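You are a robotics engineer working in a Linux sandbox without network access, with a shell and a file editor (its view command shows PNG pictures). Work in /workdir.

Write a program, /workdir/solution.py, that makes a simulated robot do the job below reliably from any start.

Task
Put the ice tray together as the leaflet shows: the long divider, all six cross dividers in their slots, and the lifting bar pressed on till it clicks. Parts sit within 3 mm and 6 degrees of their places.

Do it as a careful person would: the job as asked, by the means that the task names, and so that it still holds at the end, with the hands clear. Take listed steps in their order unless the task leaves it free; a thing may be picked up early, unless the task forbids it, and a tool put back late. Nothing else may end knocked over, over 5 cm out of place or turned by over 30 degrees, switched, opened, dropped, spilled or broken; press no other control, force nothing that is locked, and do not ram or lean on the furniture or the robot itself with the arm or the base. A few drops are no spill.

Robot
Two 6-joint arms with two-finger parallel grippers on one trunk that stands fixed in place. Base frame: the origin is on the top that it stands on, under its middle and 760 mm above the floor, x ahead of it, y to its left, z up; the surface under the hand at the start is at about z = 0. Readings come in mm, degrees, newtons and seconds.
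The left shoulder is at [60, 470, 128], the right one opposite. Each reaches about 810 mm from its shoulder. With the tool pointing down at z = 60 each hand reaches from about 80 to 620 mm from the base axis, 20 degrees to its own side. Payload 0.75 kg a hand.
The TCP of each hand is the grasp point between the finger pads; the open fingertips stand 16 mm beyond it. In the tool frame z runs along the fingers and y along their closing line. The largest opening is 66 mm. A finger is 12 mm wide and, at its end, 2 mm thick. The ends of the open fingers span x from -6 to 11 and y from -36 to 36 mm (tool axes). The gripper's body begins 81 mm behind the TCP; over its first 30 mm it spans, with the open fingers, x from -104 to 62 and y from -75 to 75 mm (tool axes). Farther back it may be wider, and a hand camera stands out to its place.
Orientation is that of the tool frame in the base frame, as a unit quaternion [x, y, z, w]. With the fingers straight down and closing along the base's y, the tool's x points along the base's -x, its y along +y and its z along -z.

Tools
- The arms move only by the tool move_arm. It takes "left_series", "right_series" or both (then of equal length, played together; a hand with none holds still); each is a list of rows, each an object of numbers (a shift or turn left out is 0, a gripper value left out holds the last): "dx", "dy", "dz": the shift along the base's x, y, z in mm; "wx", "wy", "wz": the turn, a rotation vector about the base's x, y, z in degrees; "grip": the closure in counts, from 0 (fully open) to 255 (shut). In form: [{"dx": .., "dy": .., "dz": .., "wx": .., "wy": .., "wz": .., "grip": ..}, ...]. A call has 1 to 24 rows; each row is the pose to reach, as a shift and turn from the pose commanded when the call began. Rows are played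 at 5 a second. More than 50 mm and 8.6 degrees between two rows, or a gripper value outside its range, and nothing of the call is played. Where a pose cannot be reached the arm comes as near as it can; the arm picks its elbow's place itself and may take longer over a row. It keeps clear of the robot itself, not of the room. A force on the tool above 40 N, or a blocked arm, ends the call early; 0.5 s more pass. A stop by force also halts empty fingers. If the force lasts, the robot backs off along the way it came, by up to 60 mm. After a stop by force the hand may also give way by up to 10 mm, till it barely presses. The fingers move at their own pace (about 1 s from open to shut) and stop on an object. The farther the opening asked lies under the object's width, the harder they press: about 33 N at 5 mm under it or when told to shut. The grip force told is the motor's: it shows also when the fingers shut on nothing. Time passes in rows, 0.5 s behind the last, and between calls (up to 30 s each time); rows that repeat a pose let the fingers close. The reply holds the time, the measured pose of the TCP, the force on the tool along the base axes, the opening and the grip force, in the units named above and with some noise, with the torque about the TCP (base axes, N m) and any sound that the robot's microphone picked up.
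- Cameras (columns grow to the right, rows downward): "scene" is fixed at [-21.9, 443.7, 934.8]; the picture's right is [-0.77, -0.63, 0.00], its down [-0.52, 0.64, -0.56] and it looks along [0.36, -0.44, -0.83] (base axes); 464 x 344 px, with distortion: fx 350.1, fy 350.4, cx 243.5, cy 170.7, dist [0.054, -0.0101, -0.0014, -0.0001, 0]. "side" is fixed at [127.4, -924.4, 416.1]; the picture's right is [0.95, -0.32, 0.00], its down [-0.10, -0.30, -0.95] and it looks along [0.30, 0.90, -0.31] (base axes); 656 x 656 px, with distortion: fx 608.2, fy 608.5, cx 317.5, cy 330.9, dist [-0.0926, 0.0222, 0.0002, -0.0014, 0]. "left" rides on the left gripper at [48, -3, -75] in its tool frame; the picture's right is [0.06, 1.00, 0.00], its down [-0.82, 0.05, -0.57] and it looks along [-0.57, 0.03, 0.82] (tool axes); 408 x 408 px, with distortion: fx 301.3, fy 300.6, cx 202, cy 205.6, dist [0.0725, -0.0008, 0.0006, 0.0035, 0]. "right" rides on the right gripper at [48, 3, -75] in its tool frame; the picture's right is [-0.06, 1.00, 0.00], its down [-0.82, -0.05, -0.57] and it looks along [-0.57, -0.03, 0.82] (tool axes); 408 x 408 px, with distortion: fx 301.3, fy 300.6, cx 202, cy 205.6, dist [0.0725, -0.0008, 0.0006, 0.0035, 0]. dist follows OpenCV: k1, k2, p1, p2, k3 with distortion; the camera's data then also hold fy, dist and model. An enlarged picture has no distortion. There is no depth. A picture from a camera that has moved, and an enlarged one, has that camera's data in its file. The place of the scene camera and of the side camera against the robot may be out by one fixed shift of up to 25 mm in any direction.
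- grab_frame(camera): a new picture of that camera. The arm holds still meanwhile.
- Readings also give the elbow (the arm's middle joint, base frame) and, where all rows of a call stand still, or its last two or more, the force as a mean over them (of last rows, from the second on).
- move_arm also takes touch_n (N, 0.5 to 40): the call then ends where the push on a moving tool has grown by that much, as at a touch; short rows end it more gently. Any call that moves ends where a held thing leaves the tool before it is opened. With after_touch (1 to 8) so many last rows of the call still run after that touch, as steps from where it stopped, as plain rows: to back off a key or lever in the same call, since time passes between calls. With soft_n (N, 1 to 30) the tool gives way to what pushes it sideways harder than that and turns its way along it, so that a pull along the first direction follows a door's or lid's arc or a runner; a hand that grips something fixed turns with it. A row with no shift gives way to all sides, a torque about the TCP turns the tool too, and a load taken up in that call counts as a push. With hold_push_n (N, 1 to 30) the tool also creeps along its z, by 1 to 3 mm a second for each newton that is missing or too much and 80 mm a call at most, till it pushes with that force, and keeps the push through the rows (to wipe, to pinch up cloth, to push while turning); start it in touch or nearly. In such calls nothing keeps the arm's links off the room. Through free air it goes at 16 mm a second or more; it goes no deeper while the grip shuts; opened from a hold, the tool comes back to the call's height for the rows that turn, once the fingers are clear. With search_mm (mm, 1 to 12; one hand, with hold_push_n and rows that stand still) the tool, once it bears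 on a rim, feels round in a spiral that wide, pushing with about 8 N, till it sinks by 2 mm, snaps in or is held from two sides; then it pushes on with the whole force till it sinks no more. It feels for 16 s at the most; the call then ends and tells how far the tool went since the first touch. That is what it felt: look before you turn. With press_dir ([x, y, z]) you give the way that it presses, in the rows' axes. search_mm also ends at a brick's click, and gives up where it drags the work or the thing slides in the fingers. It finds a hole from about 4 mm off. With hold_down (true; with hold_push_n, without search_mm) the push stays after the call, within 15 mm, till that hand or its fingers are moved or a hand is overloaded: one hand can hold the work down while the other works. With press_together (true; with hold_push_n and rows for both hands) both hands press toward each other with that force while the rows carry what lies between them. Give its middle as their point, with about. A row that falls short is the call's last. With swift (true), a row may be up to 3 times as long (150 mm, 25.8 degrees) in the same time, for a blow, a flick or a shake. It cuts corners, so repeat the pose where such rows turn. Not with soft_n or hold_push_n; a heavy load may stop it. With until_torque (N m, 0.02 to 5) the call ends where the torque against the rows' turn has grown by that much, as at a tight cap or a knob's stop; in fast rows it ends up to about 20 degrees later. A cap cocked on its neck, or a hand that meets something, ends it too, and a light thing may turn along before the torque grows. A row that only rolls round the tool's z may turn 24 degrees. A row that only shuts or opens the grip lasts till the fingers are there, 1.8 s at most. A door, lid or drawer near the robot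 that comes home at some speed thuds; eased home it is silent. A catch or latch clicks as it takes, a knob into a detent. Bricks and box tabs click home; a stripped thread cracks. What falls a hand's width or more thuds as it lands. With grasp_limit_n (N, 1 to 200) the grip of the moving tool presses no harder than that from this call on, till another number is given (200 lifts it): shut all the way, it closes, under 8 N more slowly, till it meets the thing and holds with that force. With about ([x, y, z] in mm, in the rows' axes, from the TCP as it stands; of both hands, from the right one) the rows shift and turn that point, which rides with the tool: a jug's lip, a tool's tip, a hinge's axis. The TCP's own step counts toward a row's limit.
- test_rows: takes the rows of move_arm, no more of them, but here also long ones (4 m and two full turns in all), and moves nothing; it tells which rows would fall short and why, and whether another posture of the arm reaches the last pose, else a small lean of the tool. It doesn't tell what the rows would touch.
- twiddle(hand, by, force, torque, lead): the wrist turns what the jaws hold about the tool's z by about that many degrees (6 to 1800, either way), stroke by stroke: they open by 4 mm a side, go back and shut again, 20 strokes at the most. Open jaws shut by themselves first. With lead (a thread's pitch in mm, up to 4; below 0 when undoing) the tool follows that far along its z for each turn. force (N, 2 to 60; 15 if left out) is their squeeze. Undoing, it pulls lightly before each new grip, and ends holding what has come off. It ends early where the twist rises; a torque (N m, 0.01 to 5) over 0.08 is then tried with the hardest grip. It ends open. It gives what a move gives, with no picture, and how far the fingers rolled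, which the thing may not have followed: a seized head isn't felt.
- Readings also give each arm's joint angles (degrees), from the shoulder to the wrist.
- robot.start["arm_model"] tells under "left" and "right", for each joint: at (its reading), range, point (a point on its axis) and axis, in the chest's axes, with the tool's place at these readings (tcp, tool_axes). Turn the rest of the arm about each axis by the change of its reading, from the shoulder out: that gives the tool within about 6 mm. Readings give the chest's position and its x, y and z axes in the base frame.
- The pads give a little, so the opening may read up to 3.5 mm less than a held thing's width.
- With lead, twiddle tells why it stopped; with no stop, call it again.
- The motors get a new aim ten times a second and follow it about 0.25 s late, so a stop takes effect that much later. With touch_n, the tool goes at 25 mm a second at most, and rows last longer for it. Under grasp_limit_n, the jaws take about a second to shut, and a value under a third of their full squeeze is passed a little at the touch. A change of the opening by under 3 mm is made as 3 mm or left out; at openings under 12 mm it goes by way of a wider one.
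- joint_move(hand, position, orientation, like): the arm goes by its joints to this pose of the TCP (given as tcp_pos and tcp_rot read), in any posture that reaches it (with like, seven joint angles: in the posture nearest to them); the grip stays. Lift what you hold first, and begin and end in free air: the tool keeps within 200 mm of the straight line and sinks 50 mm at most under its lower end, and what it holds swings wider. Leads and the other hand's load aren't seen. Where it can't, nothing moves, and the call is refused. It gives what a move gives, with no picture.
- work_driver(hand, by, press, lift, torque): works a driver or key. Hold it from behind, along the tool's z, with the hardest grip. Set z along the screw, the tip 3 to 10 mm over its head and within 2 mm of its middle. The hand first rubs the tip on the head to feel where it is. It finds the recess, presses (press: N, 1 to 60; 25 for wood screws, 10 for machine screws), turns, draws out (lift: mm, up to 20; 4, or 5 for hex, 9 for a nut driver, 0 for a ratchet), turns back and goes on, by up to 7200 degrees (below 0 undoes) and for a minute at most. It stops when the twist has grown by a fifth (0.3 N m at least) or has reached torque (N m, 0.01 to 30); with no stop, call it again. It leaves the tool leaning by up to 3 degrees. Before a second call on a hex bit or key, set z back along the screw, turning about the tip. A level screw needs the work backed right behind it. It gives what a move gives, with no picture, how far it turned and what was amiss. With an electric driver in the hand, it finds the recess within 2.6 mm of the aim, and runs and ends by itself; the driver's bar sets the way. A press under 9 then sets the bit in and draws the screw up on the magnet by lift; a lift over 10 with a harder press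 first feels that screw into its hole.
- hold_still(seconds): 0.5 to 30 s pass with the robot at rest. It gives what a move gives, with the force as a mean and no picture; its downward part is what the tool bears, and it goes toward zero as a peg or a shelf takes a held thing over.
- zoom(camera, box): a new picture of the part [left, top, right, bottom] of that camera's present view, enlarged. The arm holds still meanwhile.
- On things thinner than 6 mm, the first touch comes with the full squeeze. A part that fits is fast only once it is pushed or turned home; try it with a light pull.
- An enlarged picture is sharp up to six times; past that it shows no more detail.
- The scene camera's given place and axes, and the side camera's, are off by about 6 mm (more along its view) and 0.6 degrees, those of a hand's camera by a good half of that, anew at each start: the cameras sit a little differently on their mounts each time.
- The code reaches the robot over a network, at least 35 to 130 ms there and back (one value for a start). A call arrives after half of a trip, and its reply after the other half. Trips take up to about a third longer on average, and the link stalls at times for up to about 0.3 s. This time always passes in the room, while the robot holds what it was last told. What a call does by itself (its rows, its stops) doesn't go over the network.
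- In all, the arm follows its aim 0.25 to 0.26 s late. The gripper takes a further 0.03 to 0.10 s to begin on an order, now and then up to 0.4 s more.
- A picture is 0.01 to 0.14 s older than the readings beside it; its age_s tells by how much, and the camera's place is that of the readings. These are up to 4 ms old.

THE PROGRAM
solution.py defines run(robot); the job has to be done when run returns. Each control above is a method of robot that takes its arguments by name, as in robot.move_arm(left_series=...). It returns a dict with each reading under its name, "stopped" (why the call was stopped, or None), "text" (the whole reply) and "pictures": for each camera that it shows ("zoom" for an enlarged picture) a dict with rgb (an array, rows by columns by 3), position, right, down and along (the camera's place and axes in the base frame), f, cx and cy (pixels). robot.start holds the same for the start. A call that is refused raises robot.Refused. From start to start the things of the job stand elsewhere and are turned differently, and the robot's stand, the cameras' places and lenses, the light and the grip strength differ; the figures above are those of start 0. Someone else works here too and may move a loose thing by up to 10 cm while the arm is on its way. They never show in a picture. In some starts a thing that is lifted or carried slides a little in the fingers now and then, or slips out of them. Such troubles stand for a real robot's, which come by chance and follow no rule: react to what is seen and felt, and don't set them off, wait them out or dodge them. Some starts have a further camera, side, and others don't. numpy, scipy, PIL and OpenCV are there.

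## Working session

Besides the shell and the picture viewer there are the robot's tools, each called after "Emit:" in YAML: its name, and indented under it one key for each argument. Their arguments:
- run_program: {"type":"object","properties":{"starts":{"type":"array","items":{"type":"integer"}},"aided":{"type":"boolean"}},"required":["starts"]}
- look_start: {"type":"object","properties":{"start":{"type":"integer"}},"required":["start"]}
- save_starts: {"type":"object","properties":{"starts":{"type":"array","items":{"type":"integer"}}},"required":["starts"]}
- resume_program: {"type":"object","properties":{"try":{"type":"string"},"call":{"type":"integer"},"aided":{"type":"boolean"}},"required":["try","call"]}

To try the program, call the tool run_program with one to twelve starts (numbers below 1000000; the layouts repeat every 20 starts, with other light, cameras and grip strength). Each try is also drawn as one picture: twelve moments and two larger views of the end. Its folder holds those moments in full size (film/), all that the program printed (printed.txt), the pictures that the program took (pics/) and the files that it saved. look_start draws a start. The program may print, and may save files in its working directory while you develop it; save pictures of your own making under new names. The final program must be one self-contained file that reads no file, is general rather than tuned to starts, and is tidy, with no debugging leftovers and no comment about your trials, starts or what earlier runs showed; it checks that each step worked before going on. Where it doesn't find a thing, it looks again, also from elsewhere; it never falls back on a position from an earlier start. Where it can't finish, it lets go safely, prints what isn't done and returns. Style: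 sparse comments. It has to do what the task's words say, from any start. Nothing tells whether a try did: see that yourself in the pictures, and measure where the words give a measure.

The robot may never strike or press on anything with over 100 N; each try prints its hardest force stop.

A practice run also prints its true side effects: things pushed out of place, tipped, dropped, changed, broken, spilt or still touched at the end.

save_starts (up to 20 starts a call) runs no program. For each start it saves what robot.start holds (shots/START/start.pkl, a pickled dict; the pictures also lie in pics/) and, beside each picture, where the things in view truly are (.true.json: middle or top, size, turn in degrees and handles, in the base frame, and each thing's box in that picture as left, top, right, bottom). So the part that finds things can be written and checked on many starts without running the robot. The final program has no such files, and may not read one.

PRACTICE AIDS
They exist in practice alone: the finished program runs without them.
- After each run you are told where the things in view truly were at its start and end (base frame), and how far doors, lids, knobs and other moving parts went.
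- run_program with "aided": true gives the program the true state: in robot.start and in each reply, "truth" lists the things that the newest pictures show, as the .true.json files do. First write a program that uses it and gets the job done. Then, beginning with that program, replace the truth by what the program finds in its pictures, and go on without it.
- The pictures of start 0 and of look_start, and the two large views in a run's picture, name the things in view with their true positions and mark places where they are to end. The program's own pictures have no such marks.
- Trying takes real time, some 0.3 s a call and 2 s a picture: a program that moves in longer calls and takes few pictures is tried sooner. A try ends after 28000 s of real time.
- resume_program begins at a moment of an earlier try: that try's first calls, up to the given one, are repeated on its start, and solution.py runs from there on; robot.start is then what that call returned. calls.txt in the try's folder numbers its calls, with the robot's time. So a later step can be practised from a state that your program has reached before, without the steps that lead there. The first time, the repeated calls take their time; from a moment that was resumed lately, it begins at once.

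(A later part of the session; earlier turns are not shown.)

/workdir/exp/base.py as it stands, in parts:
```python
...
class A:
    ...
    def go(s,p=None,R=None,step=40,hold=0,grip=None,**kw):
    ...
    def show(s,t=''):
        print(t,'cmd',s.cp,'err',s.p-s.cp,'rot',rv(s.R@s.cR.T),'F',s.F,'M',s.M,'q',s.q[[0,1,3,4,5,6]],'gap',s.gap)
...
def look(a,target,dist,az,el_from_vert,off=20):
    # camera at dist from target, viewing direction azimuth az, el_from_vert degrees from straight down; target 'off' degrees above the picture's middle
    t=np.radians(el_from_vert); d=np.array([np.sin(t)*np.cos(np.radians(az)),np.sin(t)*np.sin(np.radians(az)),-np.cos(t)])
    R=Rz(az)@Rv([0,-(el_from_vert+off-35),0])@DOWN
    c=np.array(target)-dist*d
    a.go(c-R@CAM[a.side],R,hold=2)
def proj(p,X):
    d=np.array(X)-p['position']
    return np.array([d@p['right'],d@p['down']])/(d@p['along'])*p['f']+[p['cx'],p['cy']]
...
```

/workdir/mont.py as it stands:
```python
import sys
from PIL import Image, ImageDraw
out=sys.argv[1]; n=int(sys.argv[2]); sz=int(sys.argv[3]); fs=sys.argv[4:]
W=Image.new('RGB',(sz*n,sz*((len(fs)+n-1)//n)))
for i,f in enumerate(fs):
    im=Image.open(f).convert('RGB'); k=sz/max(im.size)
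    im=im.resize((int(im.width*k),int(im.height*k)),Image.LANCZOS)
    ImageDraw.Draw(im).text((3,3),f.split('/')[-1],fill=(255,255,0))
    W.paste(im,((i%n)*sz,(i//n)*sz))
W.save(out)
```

View /tmp/m.png

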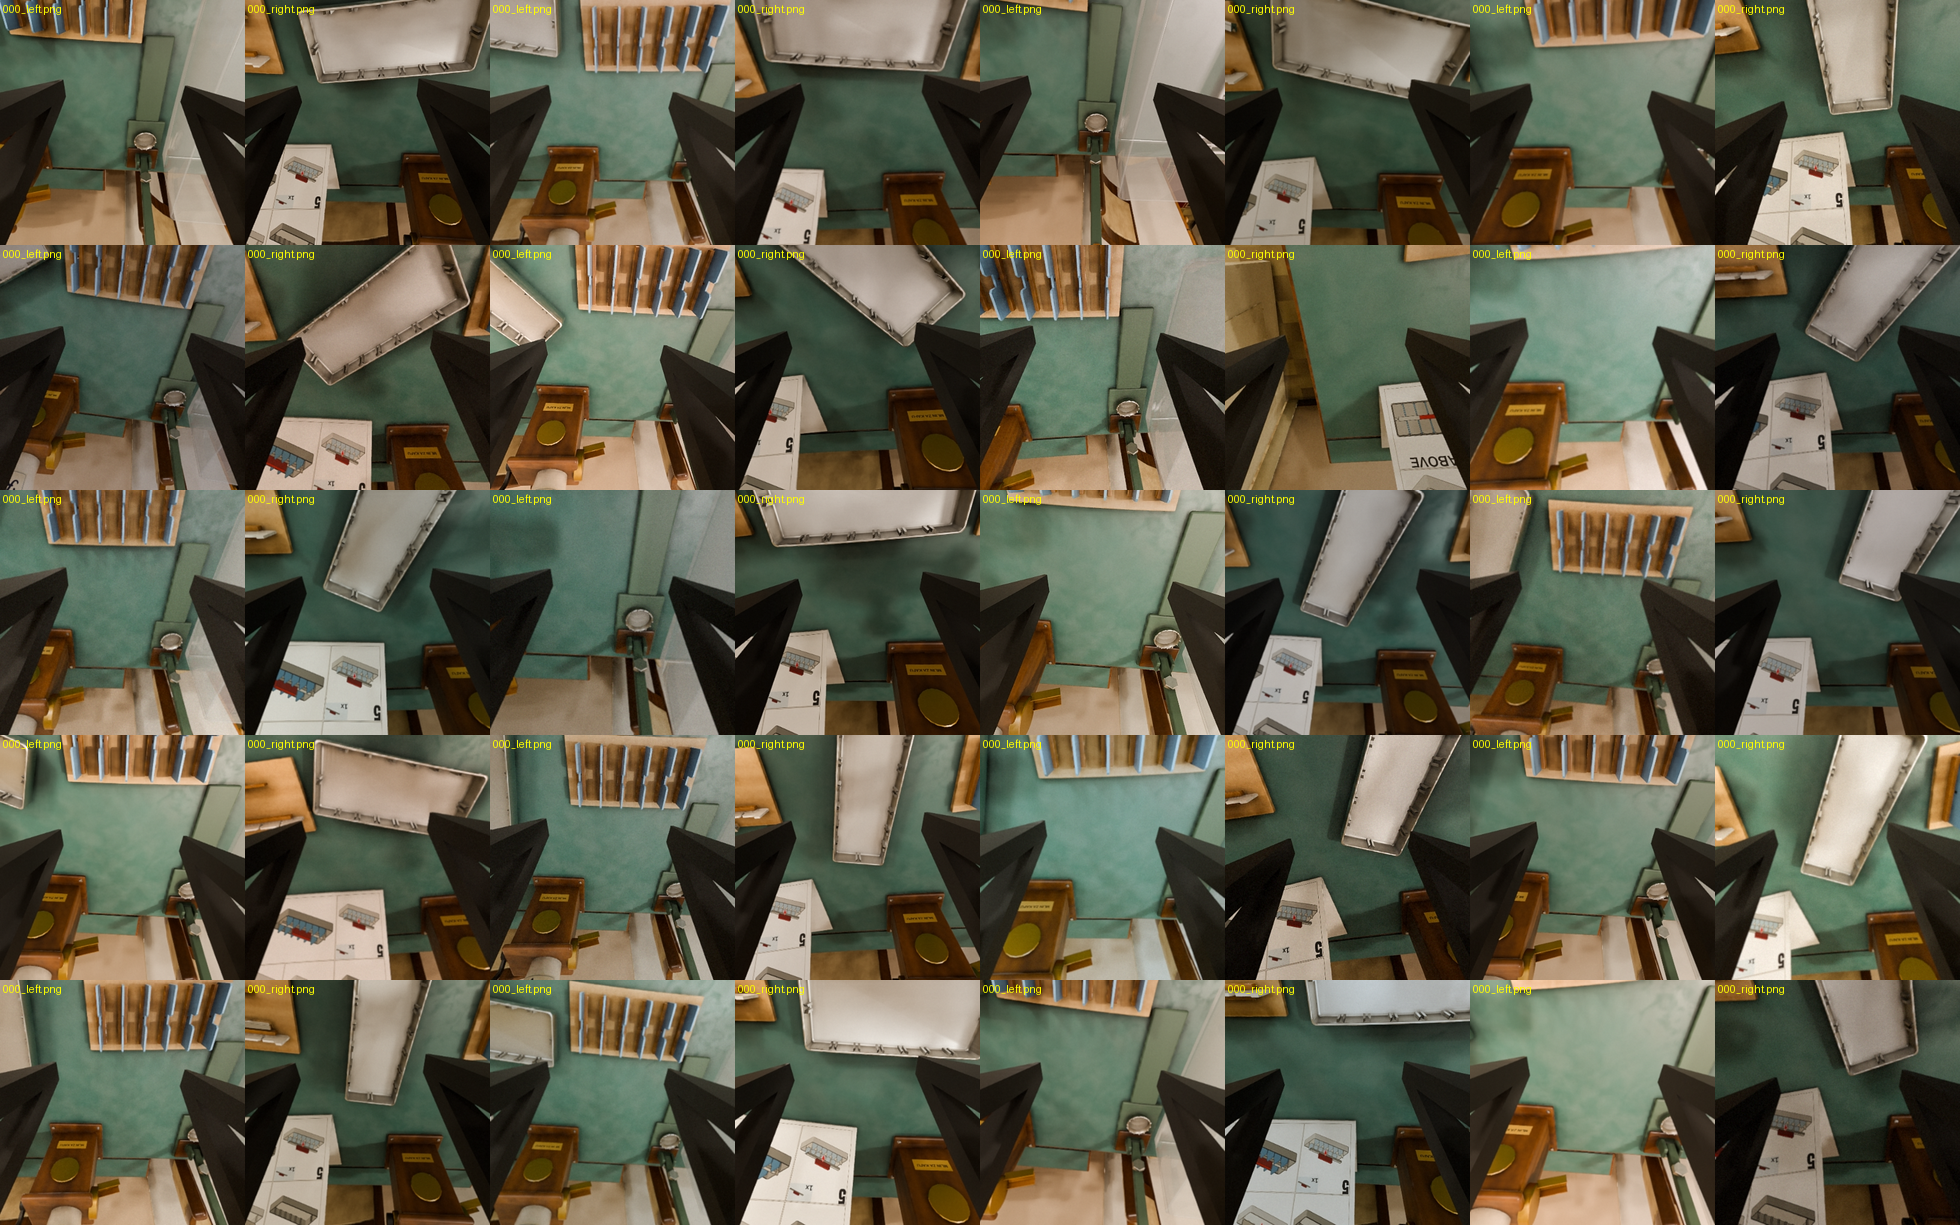

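```bash
mkdir -p /workdir/src; cd /workdir/src; cat > a_geom.py <<'E'
"""Assembles the ice tray: long divider, six cross dividers, lifting bar.

One hand carries a part while the other hand's camera watches. Edge models of
the parts are fitted to the pictures, and the carrying hand is steered by that.
Units: mm, degrees, newtons.
"""
import cv2
import numpy as np
from scipy.spatial.transform import Rotation

X, Y, Z = np.eye(3)
DOWN = np.diag([-1.0, 1.0, -1.0])
RAD = np.pi / 180


# ---------------------------------------------------------------- poses

def rot(vector):
    return cv2.Rodrigues(np.asarray(vector, float) * RAD)[0]


def rotvec(R):
    return Rotation.from_matrix(R).as_rotvec(degrees=True)


def pose(p=(0, 0, 0), R=None):
    T = np.eye(4)
    T[:3, 3] = p
    if R is not None:
        T[:3, :3] = R
    return T


def inv(T):
    return pose(-T[:3, :3].T @ T[:3, 3], T[:3, :3].T)


def twist(v):
    return pose(v[:3], rot(v[3:]))


def untwist(T):
    return np.r_[T[:3, 3], rotvec(T[:3, :3])]


def apply(T, points):
    return np.asarray(points, float) @ T[:3, :3].T + T[:3, 3]


def flat(x, y, yaw, z=0.0):
    return pose((x, y, z), rot(Z * yaw))


def heading(v):
    return np.degrees(np.arctan2(v[1], v[0]))


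def wrap(angle, period=360.0):
    return (angle + period / 2) % period - period / 2


def unit(v):
    return v / np.maximum(np.linalg.norm(v, axis=-1, keepdims=True), 1e-9)


norm = np.linalg.norm


E
cat > b_shape.py <<'E'
# ---------------------------------------------------------------- shapes

class Shape:
    """Edges to look for, convex solids that hide them, and points on the faces."""

    def __init__(self):
        self.edges, self.solids, self.skin = [], [], []

    def edge(self, a, b, colour, radius=0.0, out=(0, 0, 0), cone=-1.0):
        """A rounded edge shows as an outline only where that faces within cone of out."""
        for side in (1, -1) if radius else (0,):
            self.edges.append(np.r_[a, b, radius * side, out, cone, colour])

    def slab(self, x0, x1, low, high, y0, y1, T):
        """A solid between x0 and x1 under the line high and over the line low."""
        planes = [(-1, 0, 0, x0), (1, 0, 0, -x1), (0, -1, 0, y0), (0, 1, 0, -y1)]
        for (z0, z1), sign in ((low, -1), (high, 1)):
            slope = (z1 - z0) / (x1 - x0)
            planes.append(sign * np.array([-slope, 0, 1, slope * x0 - z0]) / np.hypot(slope, 1))
        self.solids.append(np.array(planes, float) @ inv(T))

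    def box(self, low, high, T=np.eye(4)):
        self.slab(low[0], high[0], (low[2],) * 2, (high[2],) * 2, low[1], high[1], T)

    def prism(self, outline, y0, y1, colour, T=np.eye(4), faces=(0, 1), skin=0.0):
        """An outline in x and z, drawn out along y."""
        P = np.array(outline, float)
        sides = list(zip(P, np.roll(P, -1, 0)))
        for a, b in sides:
            for y in np.array([y0, y1])[list(faces)]:
                self.edge(apply(T, (a[0], y, a[1])), apply(T, (b[0], y, b[1])), colour)
            self.edge(apply(T, (a[0], y0, a[1])), apply(T, (a[0], y1, a[1])), colour)
        cuts = np.unique(P[:, 0].round(4))
        for x0, x1 in zip(cuts, cuts[1:]):
            lines = sorted((tuple(a[1] + (b[1] - a[1]) * (np.array([x0, x1]) - a[0]) / (b[0] - a[0]))
                            for a, b in sides if min(a[0], b[0]) < (x0 + x1) / 2 < max(a[0], b[0])), key=sum)
            for low, high in zip(lines[::2], lines[1::2]):
                self.slab(x0, x1, low, high, y0, y1, T)
        if skin:
            ring = P.astype(np.float32)
            for x in np.arange(P[:, 0].min() + 2, P[:, 0].max(), skin):
                for z in np.arange(P[:, 1].min() + 2, P[:, 1].max(), skin):
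                    if cv2.pointPolygonTest(ring, (x, z), True) > 1.4:
                        self.skin += [np.r_[apply(T, (x, y, z)), colour] for y in (y0, y1)]

    def rounded_box(self, low, high, r, colour, T=np.eye(4)):
        corner = np.array([low, high], float) + [[r], [-r]]
        for axis in range(3):
            j, k = (axis + 1) % 3, (axis + 2) % 3
            for m in (0, 1):
                for n in (0, 1):
                    ends, out = corner.copy(), np.zeros(3)
                    ends[:, j], ends[:, k] = corner[m, j], corner[n, k]
                    out[j], out[k] = 2 * m - 1, 2 * n - 1
                    self.edge(*apply(T, ends), colour, r, T[:3, :3] @ unit(out), 0.7)
        self.box(corner[0] - 0.65 * r, corner[1] + 0.65 * r, T)

    def done(self, spacing=1.5):
        self.edges, self.solids = np.array(self.edges), np.array(self.solids, np.float32)
        self.skin = np.array(self.skin).reshape(-1, 4)
        length = norm(self.edges[:, 3:6] - self.edges[:, :3], axis=1)
        counts = np.maximum((length / spacing).round().astype(int), 1)
        self.owner = np.repeat(np.arange(len(counts)), counts)
        self.along = np.concatenate([(np.arange(n) + 0.5) / n for n in counts])
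        self.span = (length / counts)[self.owner]
        return self


def mirrored(half):
    return half + [(-x, z) for x, z in half[::-1]]


PALE, BLUE, RED, WOOD = range(4)
E
cat > shapes_dev.py <<'E'
TRAY=dict(a=122.,b=50.,zr=35.,r=1.,ab=119.,bb=47.,rb=3.,rc=5.,pitch=32.,gap=1.9,rib=4.9,top=33.,low=28.,floor=3.,ya=44.,xa=116.,yw=48.5,xw=120.5)
def tray_shape(a,b,zr,r,ab,bb,rb,rc,pitch,gap,rib,top,low,floor,ya,xa,yw,xw):
    s=Shape()
    for turn,(l,w,lb,wb,front,wall,slots) in ((t,v) for t,v in zip((0,90,180,270),[(a,b,ab,bb,ya,yw,(np.arange(6)-2.5)*pitch),(b,a,bb,ab,xa,xw,[0])]*2)):
        T=flat(0,0,turn)
        s.edge(*apply(T,[(-l+rc,w,zr),(l-rc,w,zr)]),PALE,r,Z,-0.1)
        s.edge(*apply(T,[(-lb+rc,wb,rb),(lb-rc,wb,rb)]),PALE,rb,T[:3,:3]@unit(Y-Z),0.7)
        s.box((-l,w-0.7*r,0),(l,w+0.7*r,zr+0.7*r),T)
        for x in slots:
            for k in (1,-1):
                s.prism([(x+k*gap,floor),(x+k*rib,floor),(x+k*rib,top),(x+k*gap,low)],front,wall,PALE,T,faces=(0,))
                s.edge(*apply(T,[(x+k*rib,wall,top),(x+k*gap,wall,low)]),PALE)
    s.box((-a,-b,0),(a,b,floor))
    return s.done()
LONG=dict(l=119.5,h=42.,top=32.,ear=109.,ec=3.,ez=4.,bc=4.,bz=4.,pitch=32.,slot=1.8,flare=4.5,fz=5.,deep=16.,t=1.5)
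def long_shape(l,h,top,ear,ec,ez,bc,bz,pitch,slot,flare,fz,deep,t):
    half=[(l-bc,0),(l,bz),(l,h),(ear+ec,h),(ear,h-ez),(ear,top)]
    for x in np.array([2.5,1.5,.5])*pitch:
        half+=[(x+flare,top),(x+slot,top-fz),(x+slot,deep),(x-slot,deep),(x-slot,top-fz),(x-flare,top)]
    s=Shape(); s.prism(mirrored(half),-t,t,PALE,skin=6); return s.done()
CROSS=dict(l=47.5,h=48.,tc=3.,tz=3.,bc=4.,bz=4.,n=7.,nf=10.5,nz=5.,nb=27.,slot=1.8,flare=4.5,fz=5.,deep=17.,t=1.5)
def cross_shape(l,h,tc,tz,bc,bz,n,nf,nz,nb,slot,flare,fz,deep,t):
    half=[(slot,deep),(slot,fz),(flare,0),(l-bc,0),(l,bz),(l,h-tz),(l-tc,h),(nf,h),(n,h-nz),(n,nb)]
    s=Shape(); s.prism(mirrored(half),-t,t,BLUE,skin=5); return s.done()
BAR=dict(l=108.,w=6.,top=12.,rt=1.,web=8.,slot=1.6,flare=4.5,fz=4.,wl=6.,hl=40.,hw=6.,h=36.,r=3.,hb=12.)
def bar_shape(l,w,top,rt,web,slot,flare,fz,wl,hl,hw,h,r,hb):
    s=Shape(); T=flat(0,0,90)
    s.rounded_box((-l,-w,web),(l,w,top),rt,PALE)
    for k in (1,-1):
        s.prism([(k*slot,web),(k*slot,fz),(k*flare,0),(k*wl,0),(k*wl,web)],-l,l,PALE,T)
    s.rounded_box((-hl,-hw,hb),(hl,hw,h),r,RED)
    for x in np.arange(-35,36,5.):
        s.skin+=[(x,y,z,RED) for y in (-hw,hw) for z in (17,22,27,32)]+[(x,y,h,RED) for y in (-2,2)]
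    return s.done()
RACK=dict(l=120.,w=60.,h=10.,r=1.5,pitch=38.,rl=42.,r0=2.,r1=8.,rh=22.,rr=1.)
def rack_shape(l,w,h,r,pitch,rl,r0,r1,rh,rr):
    s=Shape(); s.rounded_box((-l,-w,0),(l,w,h),r,WOOD)
    for x in (np.arange(6)-2.5)*pitch:
        s.rounded_box((x+r0,-rl,h),(x+r1,rl,rh),rr,WOOD); s.rounded_box((x-r1,-rl,h),(x-r0,rl,rh),rr,WOOD)
    return s.done(2.5)
BOARD=dict(l=130.,w=60.,h=10.,r=1.5,y=30.,rl=90.,r0=2.,r1=8.,rh=22.,rr=1.,fl=70.,ft=1.4,fh=22.)
def board_shape(l,w,h,r,y,rl,r0,r1,rh,rr,fl,ft,fh):
    s=Shape(); s.rounded_box((-l,-w,0),(l,w,h),r,WOOD)
    s.rounded_box((-rl,y+r0,h),(rl,y+r1,rh),rr,WOOD); s.rounded_box((-rl,y-r1,h),(rl,y-r0,rh),rr,WOOD)
    s.rounded_box((-fl,-y-ft,h),(fl,-y+ft,fh),0.3,WOOD)
    return s.done(2.5)
E
cat > c_vision.py <<'E'
# ---------------------------------------------------------------- pictures

class Node:
    """A frame that rides on its parent and may carry a shape."""

    def __init__(self, T, parent=None, shape=None):
        self.T, self.parent, self.shape = np.array(T), parent, shape

    def world(self):
        return self.T if self.parent is None else self.parent.world() @ self.T

    def rides_on(self, node):
        return self is node or (self.parent is not None and self.parent.rides_on(node))

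    def attach(self, parent):
        T = self.world()
        self.parent, self.T = parent, T if parent is None else inv(parent.world()) @ T


def ramp(x, a, b):
    return np.clip((x - a) / (b - a), 0, 1)


def sample(image, uv):
    """Bilinear look-up at an array of pixel positions with shape (n, m, 2)."""
    uv = uv.astype(np.float32)
    return cv2.remap(image, uv[..., 0], uv[..., 1], cv2.INTER_LINEAR, borderMode=cv2.BORDER_REPLICATE)


def camera_pose(picture):
    axes = np.array([picture[k] for k in ("right", "down", "along")], float).T
    u, _, vt = np.linalg.svd(axes)
    return pose(picture["position"], u @ vt)


class View:
    """An undistorted picture with its colour classes and edge maps."""
    BINS = 12

    def __init__(self, picture, camera):
        self.camera, self.rgb = camera, np.asarray(picture["rgb"])
        self.f, self.centre = picture["f"], np.array([picture["cx"], picture["cy"]]) - 0.5
        self.size = np.array(self.rgb.shape[1::-1])
        image = self.rgb.astype(np.float32)
        self.log = np.log(cv2.GaussianBlur(image, (0, 0), 0.7) + 15)
        r, g, b = cv2.split(np.log(cv2.GaussianBlur(image, (0, 0), 1.0) + 8))
        blue = ramp(b - r, 0.22, 0.36) * ramp(b - g, 0.03, 0.12)
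        red = ramp(r - g, 0.3, 0.45) * ramp((r - g) - 1.3 * (g - b), 0.0, 0.2)
        wood = ramp(r - g, 0.12, 0.22) * ramp(g - b, 0.27, 0.4) * (1 - red)
        self.green = ramp(g - r, 0.0, 0.08) * (1 - blue)
        self.dark = 1 - ramp(np.maximum(np.maximum(r, g), b), 3.8, 4.2)
        pale = (1 - self.green) * (1 - blue) * (1 - red) * (1 - 0.8 * wood) * (1 - self.dark)
        self.colours = [pale, blue, red, wood]
        self.near = [cv2.dilate(c, np.ones((5, 5), np.uint8)) for c in self.colours]
        self.free = np.ones(self.rgb.shape[:2], bool)
        self._distances = {}

    def project(self, points):
        P = apply(inv(self.camera.world()), points)
        return P[..., :2] / np.maximum(P[..., 2:], 1.0) * self.f + self.centre, P[..., 2]

    def rays(self, uv):
        d = (np.atleast_2d(uv) - self.centre) / self.f
        return np.c_[d, np.ones(len(d))] @ self.camera.world()[:3, :3].T

    def on_plane(self, uv, z):
        c, d = self.camera.world()[:3, 3], self.rays(uv)
        return c + d * ((z - c[2]) / np.minimum(d[:, 2], -1e-3))[:, None]

    def shows(self, uv, depth, margin=3):
        inside = np.all((uv >= margin) & (uv < self.size - 1 - margin), axis=-1) & (depth > 15)
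        ij = np.where(inside[..., None], uv, 0).round().astype(int)
        return inside & self.free[ij[..., 1], ij[..., 0]]

    def distances(self, colour):
        """Per direction, the distance to the nearest edge that borders on this colour."""
        if colour not in self._distances:
            smooth = cv2.GaussianBlur(self.log, (0, 0), 0.7)
            gx, gy = cv2.Sobel(smooth, -1, 1, 0) / 8, cv2.Sobel(smooth, -1, 0, 1) / 8
            xx, xy, yy = (gx * gx).sum(2), (gx * gy).sum(2), (gy * gy).sum(2)
            angle, size = 0.5 * np.arctan2(2 * xy, xx - yy), np.sqrt(xx + yy)
            grid = np.dstack(np.meshgrid(np.arange(self.size[0]), np.arange(self.size[1])))
            step = np.dstack([np.cos(angle), np.sin(angle)])
            ridge = (size >= sample(size, grid + step)) & (size >= sample(size, grid - step))
            ridge &= (size > max(0.035, 3 * np.median(size))) & (self.near[colour] > 0.4) & self.free
            maps = []
            for k in range(self.BINS):
                own = ridge & (np.abs(wrap(angle - k * np.pi / self.BINS, np.pi)) < 0.27)
                maps.append(np.minimum(cv2.distanceTransform((~own).astype(np.uint8), cv2.DIST_L2, 3), 99))
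            self._distances[colour] = np.array(maps)
        return self._distances[colour]


def hidden(eye, points, bodies):
    """Which points lie behind a solid of these bodies."""
    result = np.zeros(len(points), bool)
    for body in bodies:
        back, planes = inv(body.world()), body.shape.solids
        c, P = apply(back, eye).astype(np.float32), apply(back, points).astype(np.float32)
        start = planes[..., :3] @ c + planes[..., 3] + 0.08
        rate = ((P - c) @ planes[..., :3].reshape(-1, 3).T).reshape(len(P), -1, 6)
        t = -start / np.where(np.abs(rate) < 1e-6, np.float32(1e-6), rate)
        enter = np.maximum(np.where(rate < 0, t, 0).max(2), 0)
        leave = np.minimum(np.where(rate >= 0, t, 1).min(2), 1)
        result |= (enter < leave).any(1)
    return result


class Sight:
    """The edge and face points of one body that one view should show."""

    def __init__(self, view, body, scene, count=300):
        self.view, self.body = view, body
        shape, T = body.shape, body.world()
        eye = view.camera.world()[:3, 3]
        self.index = np.arange(len(shape.owner))
        P, tangent, outline = self.outline(shape)
        uv, depth = view.project(apply(T, P))
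        step = norm(view.project(apply(T, P + 0.1 * tangent))[0] - uv, axis=1) * 10
        keep = np.flatnonzero(view.shows(uv, depth) & outline & (step * shape.span > 0.7)
                              & (step * depth > 0.25 * view.f))
        keep = keep[::max(1, len(keep) // (3 * count))]
        blockers = list({id(b): b for b in [body] + list(scene)}.values())
        if len(keep):
            keep = keep[~hidden(eye, apply(T, P[keep]), blockers)]
        if len(keep) > count:
            keep = keep[np.linspace(0, len(keep) - 1, count).astype(int)]
        self.index, self.P, self.tangent = keep, P[keep], tangent[keep]
        self.colour = shape.edges[shape.owner[keep], 11].astype(int)
        skin = shape.skin[view.shows(*view.project(apply(T, shape.skin[:, :3])))]
        self.skin = skin[~hidden(eye, apply(T, skin[:, :3]), blockers)] if len(skin) else skin

    def outline(self, shape):
        edges = shape.edges[self.body.shape.owner[self.index]]
        eye = apply(inv(self.body.world()), self.view.camera.world()[:3, 3])
        tangent = unit(edges[:, 3:6] - edges[:, :3])
        P = edges[:, :3] + (edges[:, 3:6] - edges[:, :3]) * self.body.shape.along[self.index, None]
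        side = unit(np.cross(tangent, P - eye)) * np.sign(edges[:, 6:7])
        return P + side * np.abs(edges[:, 6:7]), tangent, (side * edges[:, 7:10]).sum(1) >= edges[:, 10]

    def pixels(self):
        T = self.body.world()
        uv = self.view.project(apply(T, self.P))[0]
        d = unit(self.view.project(apply(T, self.P + 0.1 * self.tangent))[0] - uv)
        return uv, np.c_[-d[:, 1], d[:, 0]]

    def jacobian(self, nodes, P):
        """Pixel shift of body points per mm and degree of each node's own axes."""
        view, C = self.view, self.view.camera.world()
        W = apply(self.body.world(), P)
        Q = apply(inv(C), W)
        D = np.zeros((len(W), 2, 3))
        D[:, 0, 0] = D[:, 1, 1] = 1
        D[:, :, 2] = -Q[:, :2] / Q[:, 2:]
        D = D * (view.f / Q[:, 2])[:, None, None] @ C[:3, :3].T
        J = np.zeros((len(W), 2, 6 * len(nodes)))
        for k, node in enumerate(nodes):
            sign = int(self.body.rides_on(node)) - int(view.camera.rides_on(node))
            if sign:
                T = node.world()
                J[:, :, 6 * k:6 * k + 3] = sign * D @ T[:3, :3]
                J[:, :, 6 * k + 3:6 * k + 6] = sign * RAD * np.cross((W - T[:3, 3])[:, None], D) @ T[:3, :3]
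        return J

    def peaks(self, reach):
        """Offsets and weights of the picture's edges along each point's normal."""
        uv, normal = self.pixels()
        offsets = np.arange(-reach - 1, reach + 1.1, 0.5)
        line = uv[:, None] + offsets[None, :, None] * normal[:, None]
        side = np.c_[normal[:, 1], -normal[:, 0]][:, None] * 1.2
        profile = sum(sample(self.view.log, line + k * side) for k in (-1, 0, 1)) / 3
        size = norm(profile[:, 2:] - profile[:, :-2], axis=2)
        a, b, c = size[:, :-2], size[:, 1:-1], size[:, 2:]
        at = offsets[2:-2] + 0.25 * (a - c) / np.minimum(a - 2 * b + c, -1e-9)
        weight = np.where((b >= a) & (b > c) & (b > 0.02), b * b / (b * b + 0.07 ** 2), 0)
        line = line[:, 2:-2]
        for colour in np.unique(self.colour):
            own = self.colour == colour
            weight[own] *= 0.1 + 0.9 * sample(self.view.near[colour], line[own])
        return np.clip(at, -reach - 1, reach + 1), weight * self.view.shows(line, np.array(99), 1)

    def support(self):
        """The share of the expected edges that the picture bears out."""
        if len(self.P) < 8:
            return 0.0
        at, weight = self.peaks(2)
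        return float(((np.abs(at) < 1.2) & (weight > 0.25)).any(1).mean())

    def filled(self):
        """The share of the expected faces that has the body's colour."""
        if len(self.skin) < 4:
            return None
        uv = self.view.project(apply(self.body.world(), self.skin[:, :3]))[0]
        return float(np.mean([sample(self.view.colours[int(c)], p[None, None])[0, 0]
                              for p, c in zip(uv, self.skin[:, 3])]))


class Fit:
    """Moves the free nodes till the bodies' edges lie on those of the pictures.

    pairs: (view, body); free: {node: standard deviations along and about its own axes}.
    """

    def __init__(self, pairs, free, scene=()):
        self.pairs, self.scene, self.nodes = pairs, scene, list(free)
        self.sigma = np.maximum(np.concatenate([np.asarray(free[n], float) for n in self.nodes]), 1e-3)
        self.prior = [n.T.copy() for n in self.nodes]
        self.covariance = np.diag(self.sigma ** 2)

    def sights(self, count):
        found = [Sight(view, body, self.scene, count) for view, body in self.pairs]
        return [s for s in found if len(s.P) >= 4]

    def offset(self):
        return np.concatenate([untwist(inv(T) @ n.T) for T, n in zip(self.prior, self.nodes)])

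    def shift(self, step):
        for k, node in enumerate(self.nodes):
            node.T = node.T @ twist(step[6 * k:6 * k + 6])

    def search(self, rounds=8, draws=1200, seed=0):
        """Narrows a cloud of guesses down on the best match, from far off."""
        random = np.random.default_rng(seed)
        spread = np.diag((1.2 * self.sigma) ** 2)
        for turn in range(rounds):
            if turn % 3 == 0:
                sights = self.sights(max(60, 260 // len(self.pairs)))
            if not sights:
                break
            steps = random.standard_normal((draws, len(self.sigma))) @ np.linalg.cholesky(spread).T
            steps[0] = 0
            score, total, widths = np.zeros(draws), 0, []
            for s in sights:
                uv, normal = s.pixels()
                moves = (steps @ s.jacobian(self.nodes, s.P).reshape(2 * len(uv), -1).T).reshape(draws, -1, 2)
                width = np.clip(0.4 * np.median((moves * normal).sum(2).std(0)), 1.2, 12)
                widths.append(width)
                ij = np.clip(uv + moves + 0.5, 0, s.view.size - 1).astype(int)
                bins = (np.arctan2(normal[:, 1], normal[:, 0]) / np.pi * View.BINS).round().astype(int) % View.BINS
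                for colour in np.unique(s.colour):
                    own = s.colour == colour
                    d = s.view.distances(colour)[bins[own], ij[:, own, 1], ij[:, own, 0]]
                    score += (1 / (1 + (d / width) ** 2)).sum(1)
                total += len(uv)
                for colour in np.unique(s.skin[:, 3]):
                    P = s.skin[s.skin[:, 3] == colour, :3]
                    P = P[::1 + len(P) // 60]
                    moves = (steps @ s.jacobian(self.nodes, P).reshape(2 * len(P), -1).T).reshape(draws, -1, 2)
                    at = s.view.project(apply(s.body.world(), P))[0] + moves
                    score += sample(s.view.colours[int(colour)], at).mean(1) * 0.5 * len(uv)
            score = score / total - 0.004 * (((self.offset() + steps) / self.sigma) ** 2).sum(1)
            best = steps[np.argsort(-score)[:draws // 30]]
            weights = np.linspace(1, 0.1, len(best)) ** 2
            mean = np.average(best, 0, weights)
            spread = 1.3 * np.cov(best.T, aweights=weights) + 0.08 * spread
            self.shift(mean)
            if max(widths) < 1.3:
                break
        return self

    def refine(self, widths=(3, 2, 2, 1.3, 1, 0.8, 0.7, 0.7)):
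        for turn, width in enumerate(widths):
            if turn % 4 == 0:
                sights = self.sights(300)
            H, g = np.diag(self.sigma ** -2), -self.offset() / self.sigma ** 2
            for s in sights:
                at, weight = s.peaks(int(2.5 * width + 1))
                weight = weight * np.exp(-0.5 * (at / width) ** 2)
                total = weight.sum(1)
                residual = (weight * at).sum(1) / np.maximum(total, 1e-9)
                # neighbouring points share their errors, so many count for less than their number
                w = total / (total + 0.25) * min(1.0, 60 / len(total)) / (0.5 * width) ** 2
                J = (s.jacobian(self.nodes, s.P) * s.pixels()[1][:, :, None]).sum(1)
                H, g = H + J.T @ (J * w[:, None]), g + J.T @ (w * residual)
            self.covariance = np.linalg.inv(H)
            self.shift(self.covariance @ g)
        return self

    def deviation(self, node):
        k = 6 * self.nodes.index(node)
        return np.sqrt(np.diag(self.covariance)[k:k + 6])


E
cat > ../dev.py <<'E'
import json,glob,time
for _f in ('a_geom','b_shape','shapes_dev','c_vision'): exec(compile(open(f'/workdir/src/{_f}.py').read(),_f,'exec'))
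np.set_printoptions(precision=2,suppress=True,linewidth=200)
def loadpic(f):
    p=json.load(open(f[:-4]+'.json')); im=cv2.imread(f)[...,::-1].copy()
    if p.get('dist') is not None and np.any(p['dist']):
        K=np.array([[p['f'],0,p['cx']-.5],[0,p['fy'],p['cy']-.5],[0,0,1]]); K2=K.copy(); K2[1,1]=p['f']
        im=cv2.undistort(im,K,np.array(p['dist'],float),None,K2)
    p['rgb']=im; return p
def draw(view,bodies,scene=(),k=2,gamma=0.7):
    im=(255*(view.rgb[...,::-1]/255.)**gamma).astype(np.uint8)
    im=cv2.resize(im,None,fx=k,fy=k,interpolation=cv2.INTER_CUBIC)
    for b in bodies:
        s=Sight(view,b,scene,900)
        if len(s.P)<1: continue
        uv,_=s.pixels(); at,w=s.peaks(2); ok=((np.abs(at)<1.2)&(w>.25)).any(1)
        for p,o in zip(uv,ok): cv2.circle(im,tuple(((p+.5)*k-.5).round().astype(int)),1 if k>2 else 0,(0,255,0) if o else (255,0,255),-1)
    return im
def grid(ims,n,f='/tmp/m.png'):
    h=max(i.shape[0] for i in ims); w=max(i.shape[1] for i in ims)
    W=np.zeros((h*((len(ims)+n-1)//n),w*n,3),np.uint8)
    for i,im in enumerate(ims): W[(i//n)*h:(i//n)*h+im.shape[0],(i%n)*w:(i%n)*w+im.shape[1]]=im
    cv2.imwrite(f,W)
def handview(f,cam=None):
    p=loadpic(f)
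    if cam is None:
        C=camera_pose(p); tool=Node(C@pose((0,0,89))); cam=Node(pose((0,0,-89)),tool)
    v=View(p,cam)
    dark=cv2.morphologyEx((v.rgb.max(2)<42).astype(np.uint8),cv2.MORPH_OPEN,np.ones((9,9),np.uint8))
    v.free=cv2.dilate(dark,np.ones((9,9),np.uint8))==0
    return v
E
cd ..; cat > t1.py <<'E'
exec(open('dev.py').read())
d='runs/006_start0/pics/'
tray=Node(flat(314,22,-86),None,tray_shape(**TRAY))
ims=[]
for f in [d+'002_right.png',d+'007_right.png',d+'012_right.png','runs/007_start0/pics/003_zoom.png']:
    v=handview(f); t=time.process_time()
    F=Fit([(v,tray)],{v.camera.parent:[6,6,6,3,3,3]}).search(); t1=time.process_time(); F.refine()
    print(F.offset(),F.deviation(v.camera.parent),Sight(v,tray,[]).support(),t1-t,time.process_time()-t1)
    ims.append(draw(v,[tray]))
grid(ims,2)
E
python3 t1.py
```

```text
[ 6.37  0.09 -1.82 -4.17  0.54 -1.32] [0.75 0.67 0.37 0.22 0.17 0.1 ] 0.8166666666666667 0.3689201670000001 0.06936866099999994
[12.48 11.1  -9.63 -3.08  5.71 -1.86] [0.86 0.23 0.19 0.09 0.22 0.1 ] 0.7133333333333334 0.37909576099999986 0.08014951700000017
[ 5.49 -1.31 -1.54  1.4   2.75 -6.27] [0.36 0.38 0.29 0.15 0.09 0.16] 0.8666666666666667 0.2476174590000002 0.058818089999999934
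[ 0.5   8.1   2.71  1.02 -1.91 -5.13] [0.51 0.36 0.21 0.14 0.21 0.13] 0.72 0.22743233299999988 0.06597267400000018
```

View /tmp/m.png

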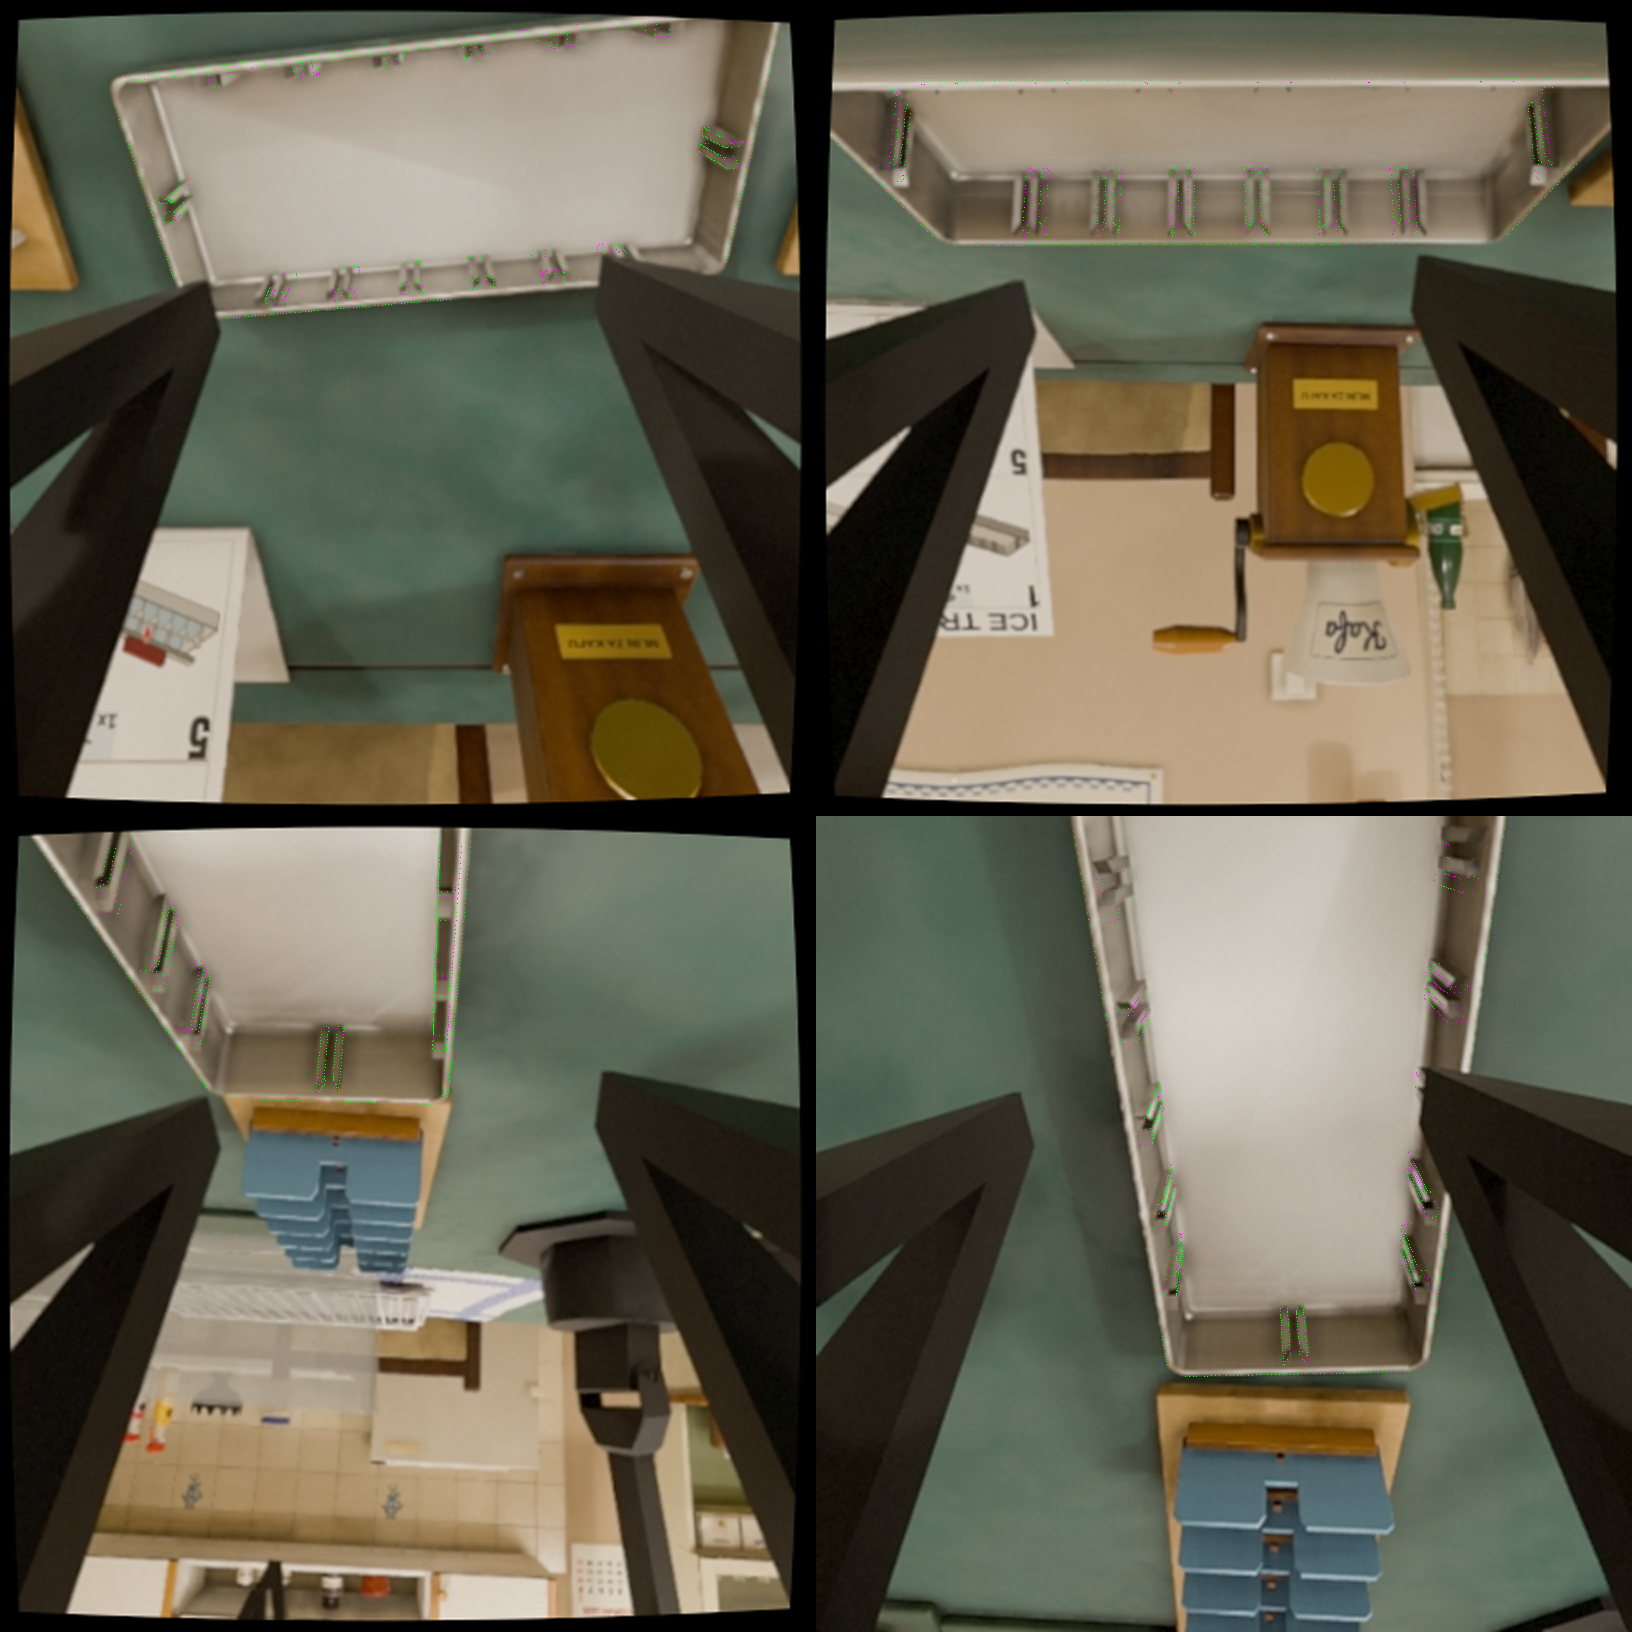

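```bash
cd /workdir; cat exp/base.py > solution.py; cat >> solution.py <<'E'
def run(robot):
    a=A(robot,'right'); b=A(robot,'left')
    tr={t['name']:np.array(t['centre']) for t in robot.start['truth']}
    def shot(a,tag,*boxes):
        robot.zoom(camera=a.side,box=[0,0,408,408])
        for x in boxes: robot.zoom(camera=a.side,box=x)
        print(tag,a.side,1+len(boxes))
    two=([60,0,230,170],[180,0,350,170])
    T=tr['ice tray']
    b.go([250,400,300],DOWN)
    for az,el,d in ((0,0,300),(0,35,270),(40,40,280),(90,35,280),(130,45,300),(90,10,260),(20,60,300)):
        look(a,T,d,az,el,14); shot(a,'tray',*two)
    L=tr['drying board']+[0,0,15]
    a.go([250,-200,250],DOWN)
    for az,el,d in ((0,0,300),(0,45,260),(30,50,280),(80,45,300),(-40,50,280),(-90,30,260)):
        look(a,L,d,az,el,14); shot(a,'board',*two)
    a.go([250,-400,300],DOWN)
    L=tr['divider rack']+[0,0,15]
    for az,el,d in ((0,0,280),(0,35,280),(40,45,280),(90,45,280),(-40,45,280),(-90,40,260)):
        look(b,L,d,az,el,14); shot(b,'rack',*two)
E
```

```text
(no output)
```

Emit:
run_program:
  starts: [17,2]
  aided: true

```text
start 17: the program ran to its end; ended at 57 s after 79 calls; force stops 0; side effects: none; picture: runs/008_start17/film.png
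truly, at the start (base frame, mm): ice tray middle [341.0, -11.0, 18.0], turned 87.0 degrees; long divider middle [329.0, -310.0, 31.0], turned -88.0 degrees; cross divider middle [308.0, 355.0, 34.0], turned 0.0 degrees; cross divider middle [308.0, 317.0, 34.0], turned 0.0 degrees; cross divider middle [308.0, 279.0, 34.0], turned 0.0 degrees; cross divider middle [308.0, 241.0, 34.0], turned 0.0 degrees; cross divider middle [308.0, 203.0, 34.0], turned 0.0 degrees; cross divider middle [308.0, 165.0, 34.0], turned 0.0 degrees; lifting bar middle [269.0, -312.0, 34.0], turned -88.0 degrees; divider rack middle [308.0, 260.0, 11.0], turned -90.0 degrees; drying board middle [299.0, -311.0, 11.0], turned -88.0 degrees; coffee mill crank middle [650.0, -14.0, 237.0], turned to 0.0 degrees (shut 0.0, open 360.0); nutcracker lever middle [667.0, 412.0, 200.0], turned to 100.0 degrees (shut 0.0, open 100.0); ice tray leaflet middle [624.0, -281.0, 133.0], turned -98.0 degrees
truly, at the end (base frame, mm): ice tray middle [341.0, -11.0, 18.0], turned 87.0 degrees; long divider middle [329.0, -310.0, 31.0], turned -88.0 degrees; cross divider middle [308.0, 355.0, 34.0], turned 0.0 degrees; cross divider middle [308.0, 317.0, 34.0], turned 0.0 degrees; cross divider middle [308.0, 279.0, 34.0], turned 0.0 degrees; cross divider middle [308.0, 241.0, 34.0], turned 0.0 degrees; cross divider middle [308.0, 203.0, 34.0], turned 0.0 degrees; cross divider middle [308.0, 165.0, 34.0], turned 0.0 degrees; lifting bar middle [269.0, -312.0, 34.0], turned -88.0 degrees; divider rack middle [308.0, 260.0, 11.0], turned -90.0 degrees; crisper box middle [475.0, 556.0, 86.0], turned -90.0 degrees; nutcracker middle [527.0, 412.0, 29.0], turned -90.0 degrees; nutcracker lever middle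 [667.0, 412.0, 200.0], turned to 100.0 degrees (shut 0.0, open 100.0); drying board middle [299.0, -311.0, 11.0], turned -88.0 degrees
truly, parts that move: coffee mill crank turns from 0 (shut) to 360 (open) degrees: 0 at the start, 0 to 0 on the way, 0 at the end; nutcracker lever turns from 0 (shut) to 100 (open) degrees: 100 at the start, 100 to 100 on the way, 100 at the end
tray right 3
tray right 3
tray right 3
tray right 3
tray right 3
tray right 3
tray right 3
board right 3
board right 3
board right 3
board right 3
board right 3
board right 3
rack left 3
rack left 3
rack left 3
rack left 3
rack left 3
rack left 3

start 2: the program ran to its end; ended at 50 s after 79 calls; force stops 0; side effects: none; picture: runs/008_start2/film.png
truly, at the start (base frame, mm): ice tray middle [309.0, -7.0, 18.0], turned -106.0 degrees; long divider middle [338.0, -310.0, 31.0], turned -90.0 degrees; cross divider middle [308.0, 355.0, 34.0], turned 0.0 degrees; cross divider middle [308.0, 317.0, 34.0], turned 0.0 degrees; cross divider middle [308.0, 279.0, 34.0], turned 0.0 degrees; cross divider middle [308.0, 241.0, 34.0], turned 0.0 degrees; cross divider middle [308.0, 203.0, 34.0], turned 0.0 degrees; cross divider middle [308.0, 165.0, 34.0], turned 0.0 degrees; lifting bar middle [226.0, -276.0, 12.0], turned -110.0 degrees; nutcracker lever middle [667.0, 412.0, 200.0], turned to 100.0 degrees (shut 0.0, open 100.0); crisper box middle [475.0, 556.0, 86.0], turned -90.0 degrees; divider rack middle [308.0, 260.0, 11.0], turned -90.0 degrees; drying board middle [308.0, -310.0, 11.0], turned -90.0 degrees; nutcracker middle [527.0, 412.0, 29.0], turned -90.0 degrees; coffee mill crank middle [650.0, -14.0, 237.0], turned to 0.0 degrees (shut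 0.0, open 360.0)
truly, at the end (base frame, mm): ice tray middle [309.0, -7.0, 18.0], turned -106.0 degrees; long divider middle [338.0, -310.0, 31.0], turned -90.0 degrees; cross divider middle [308.0, 355.0, 34.0], turned 0.0 degrees; cross divider middle [308.0, 317.0, 34.0], turned 0.0 degrees; cross divider middle [308.0, 279.0, 34.0], turned 0.0 degrees; cross divider middle [308.0, 241.0, 34.0], turned 0.0 degrees; cross divider middle [308.0, 203.0, 34.0], turned 0.0 degrees; cross divider middle [308.0, 165.0, 34.0], turned 0.0 degrees; lifting bar middle [226.0, -276.0, 12.0], turned -110.0 degrees; divider rack middle [308.0, 260.0, 11.0], turned -90.0 degrees; drying board middle [308.0, -310.0, 11.0], turned -90.0 degrees; crisper box middle [475.0, 556.0, 86.0], turned -90.0 degrees; nutcracker middle [527.0, 412.0, 29.0], turned -90.0 degrees; nutcracker lever middle [667.0, 412.0, 200.0], turned to 100.0 degrees (shut 0.0, open 100.0)
truly, parts that move: nutcracker lever turns from 0 (shut) to 100 (open) degrees: 100 at the start, 100 to 100 on the way, 100 at the end; coffee mill crank turns from 0 (shut) to 360 (open) degrees: 0 at the start, 0 to 0 on the way, 0 at the end
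tray right 3
tray right 3
tray right 3
tray right 3
tray right 3
tray right 3
tray right 3
board right 3
board right 3
board right 3
board right 3
board right 3
board right 3
rack left 3
rack left 3
rack left 3
rack left 3
rack left 3
rack left 3
```

```bash
cd /workdir; ls runs; d=$(ls -d runs/*start17 | tail -1); grep -i stop $d/printed.txt;  python3 mont.py /tmp/m.png 9 215 $(ls $d/pics/*.png | grep -v /000_)
```

```text
002_start0
004_start1
004_start10
004_start11
004_start12
004_start13
004_start14
004_start16
004_start18
004_start19
004_start2
004_start3
004_start9
005_start0
006_start0
007_start0
008_start17
008_start2
```

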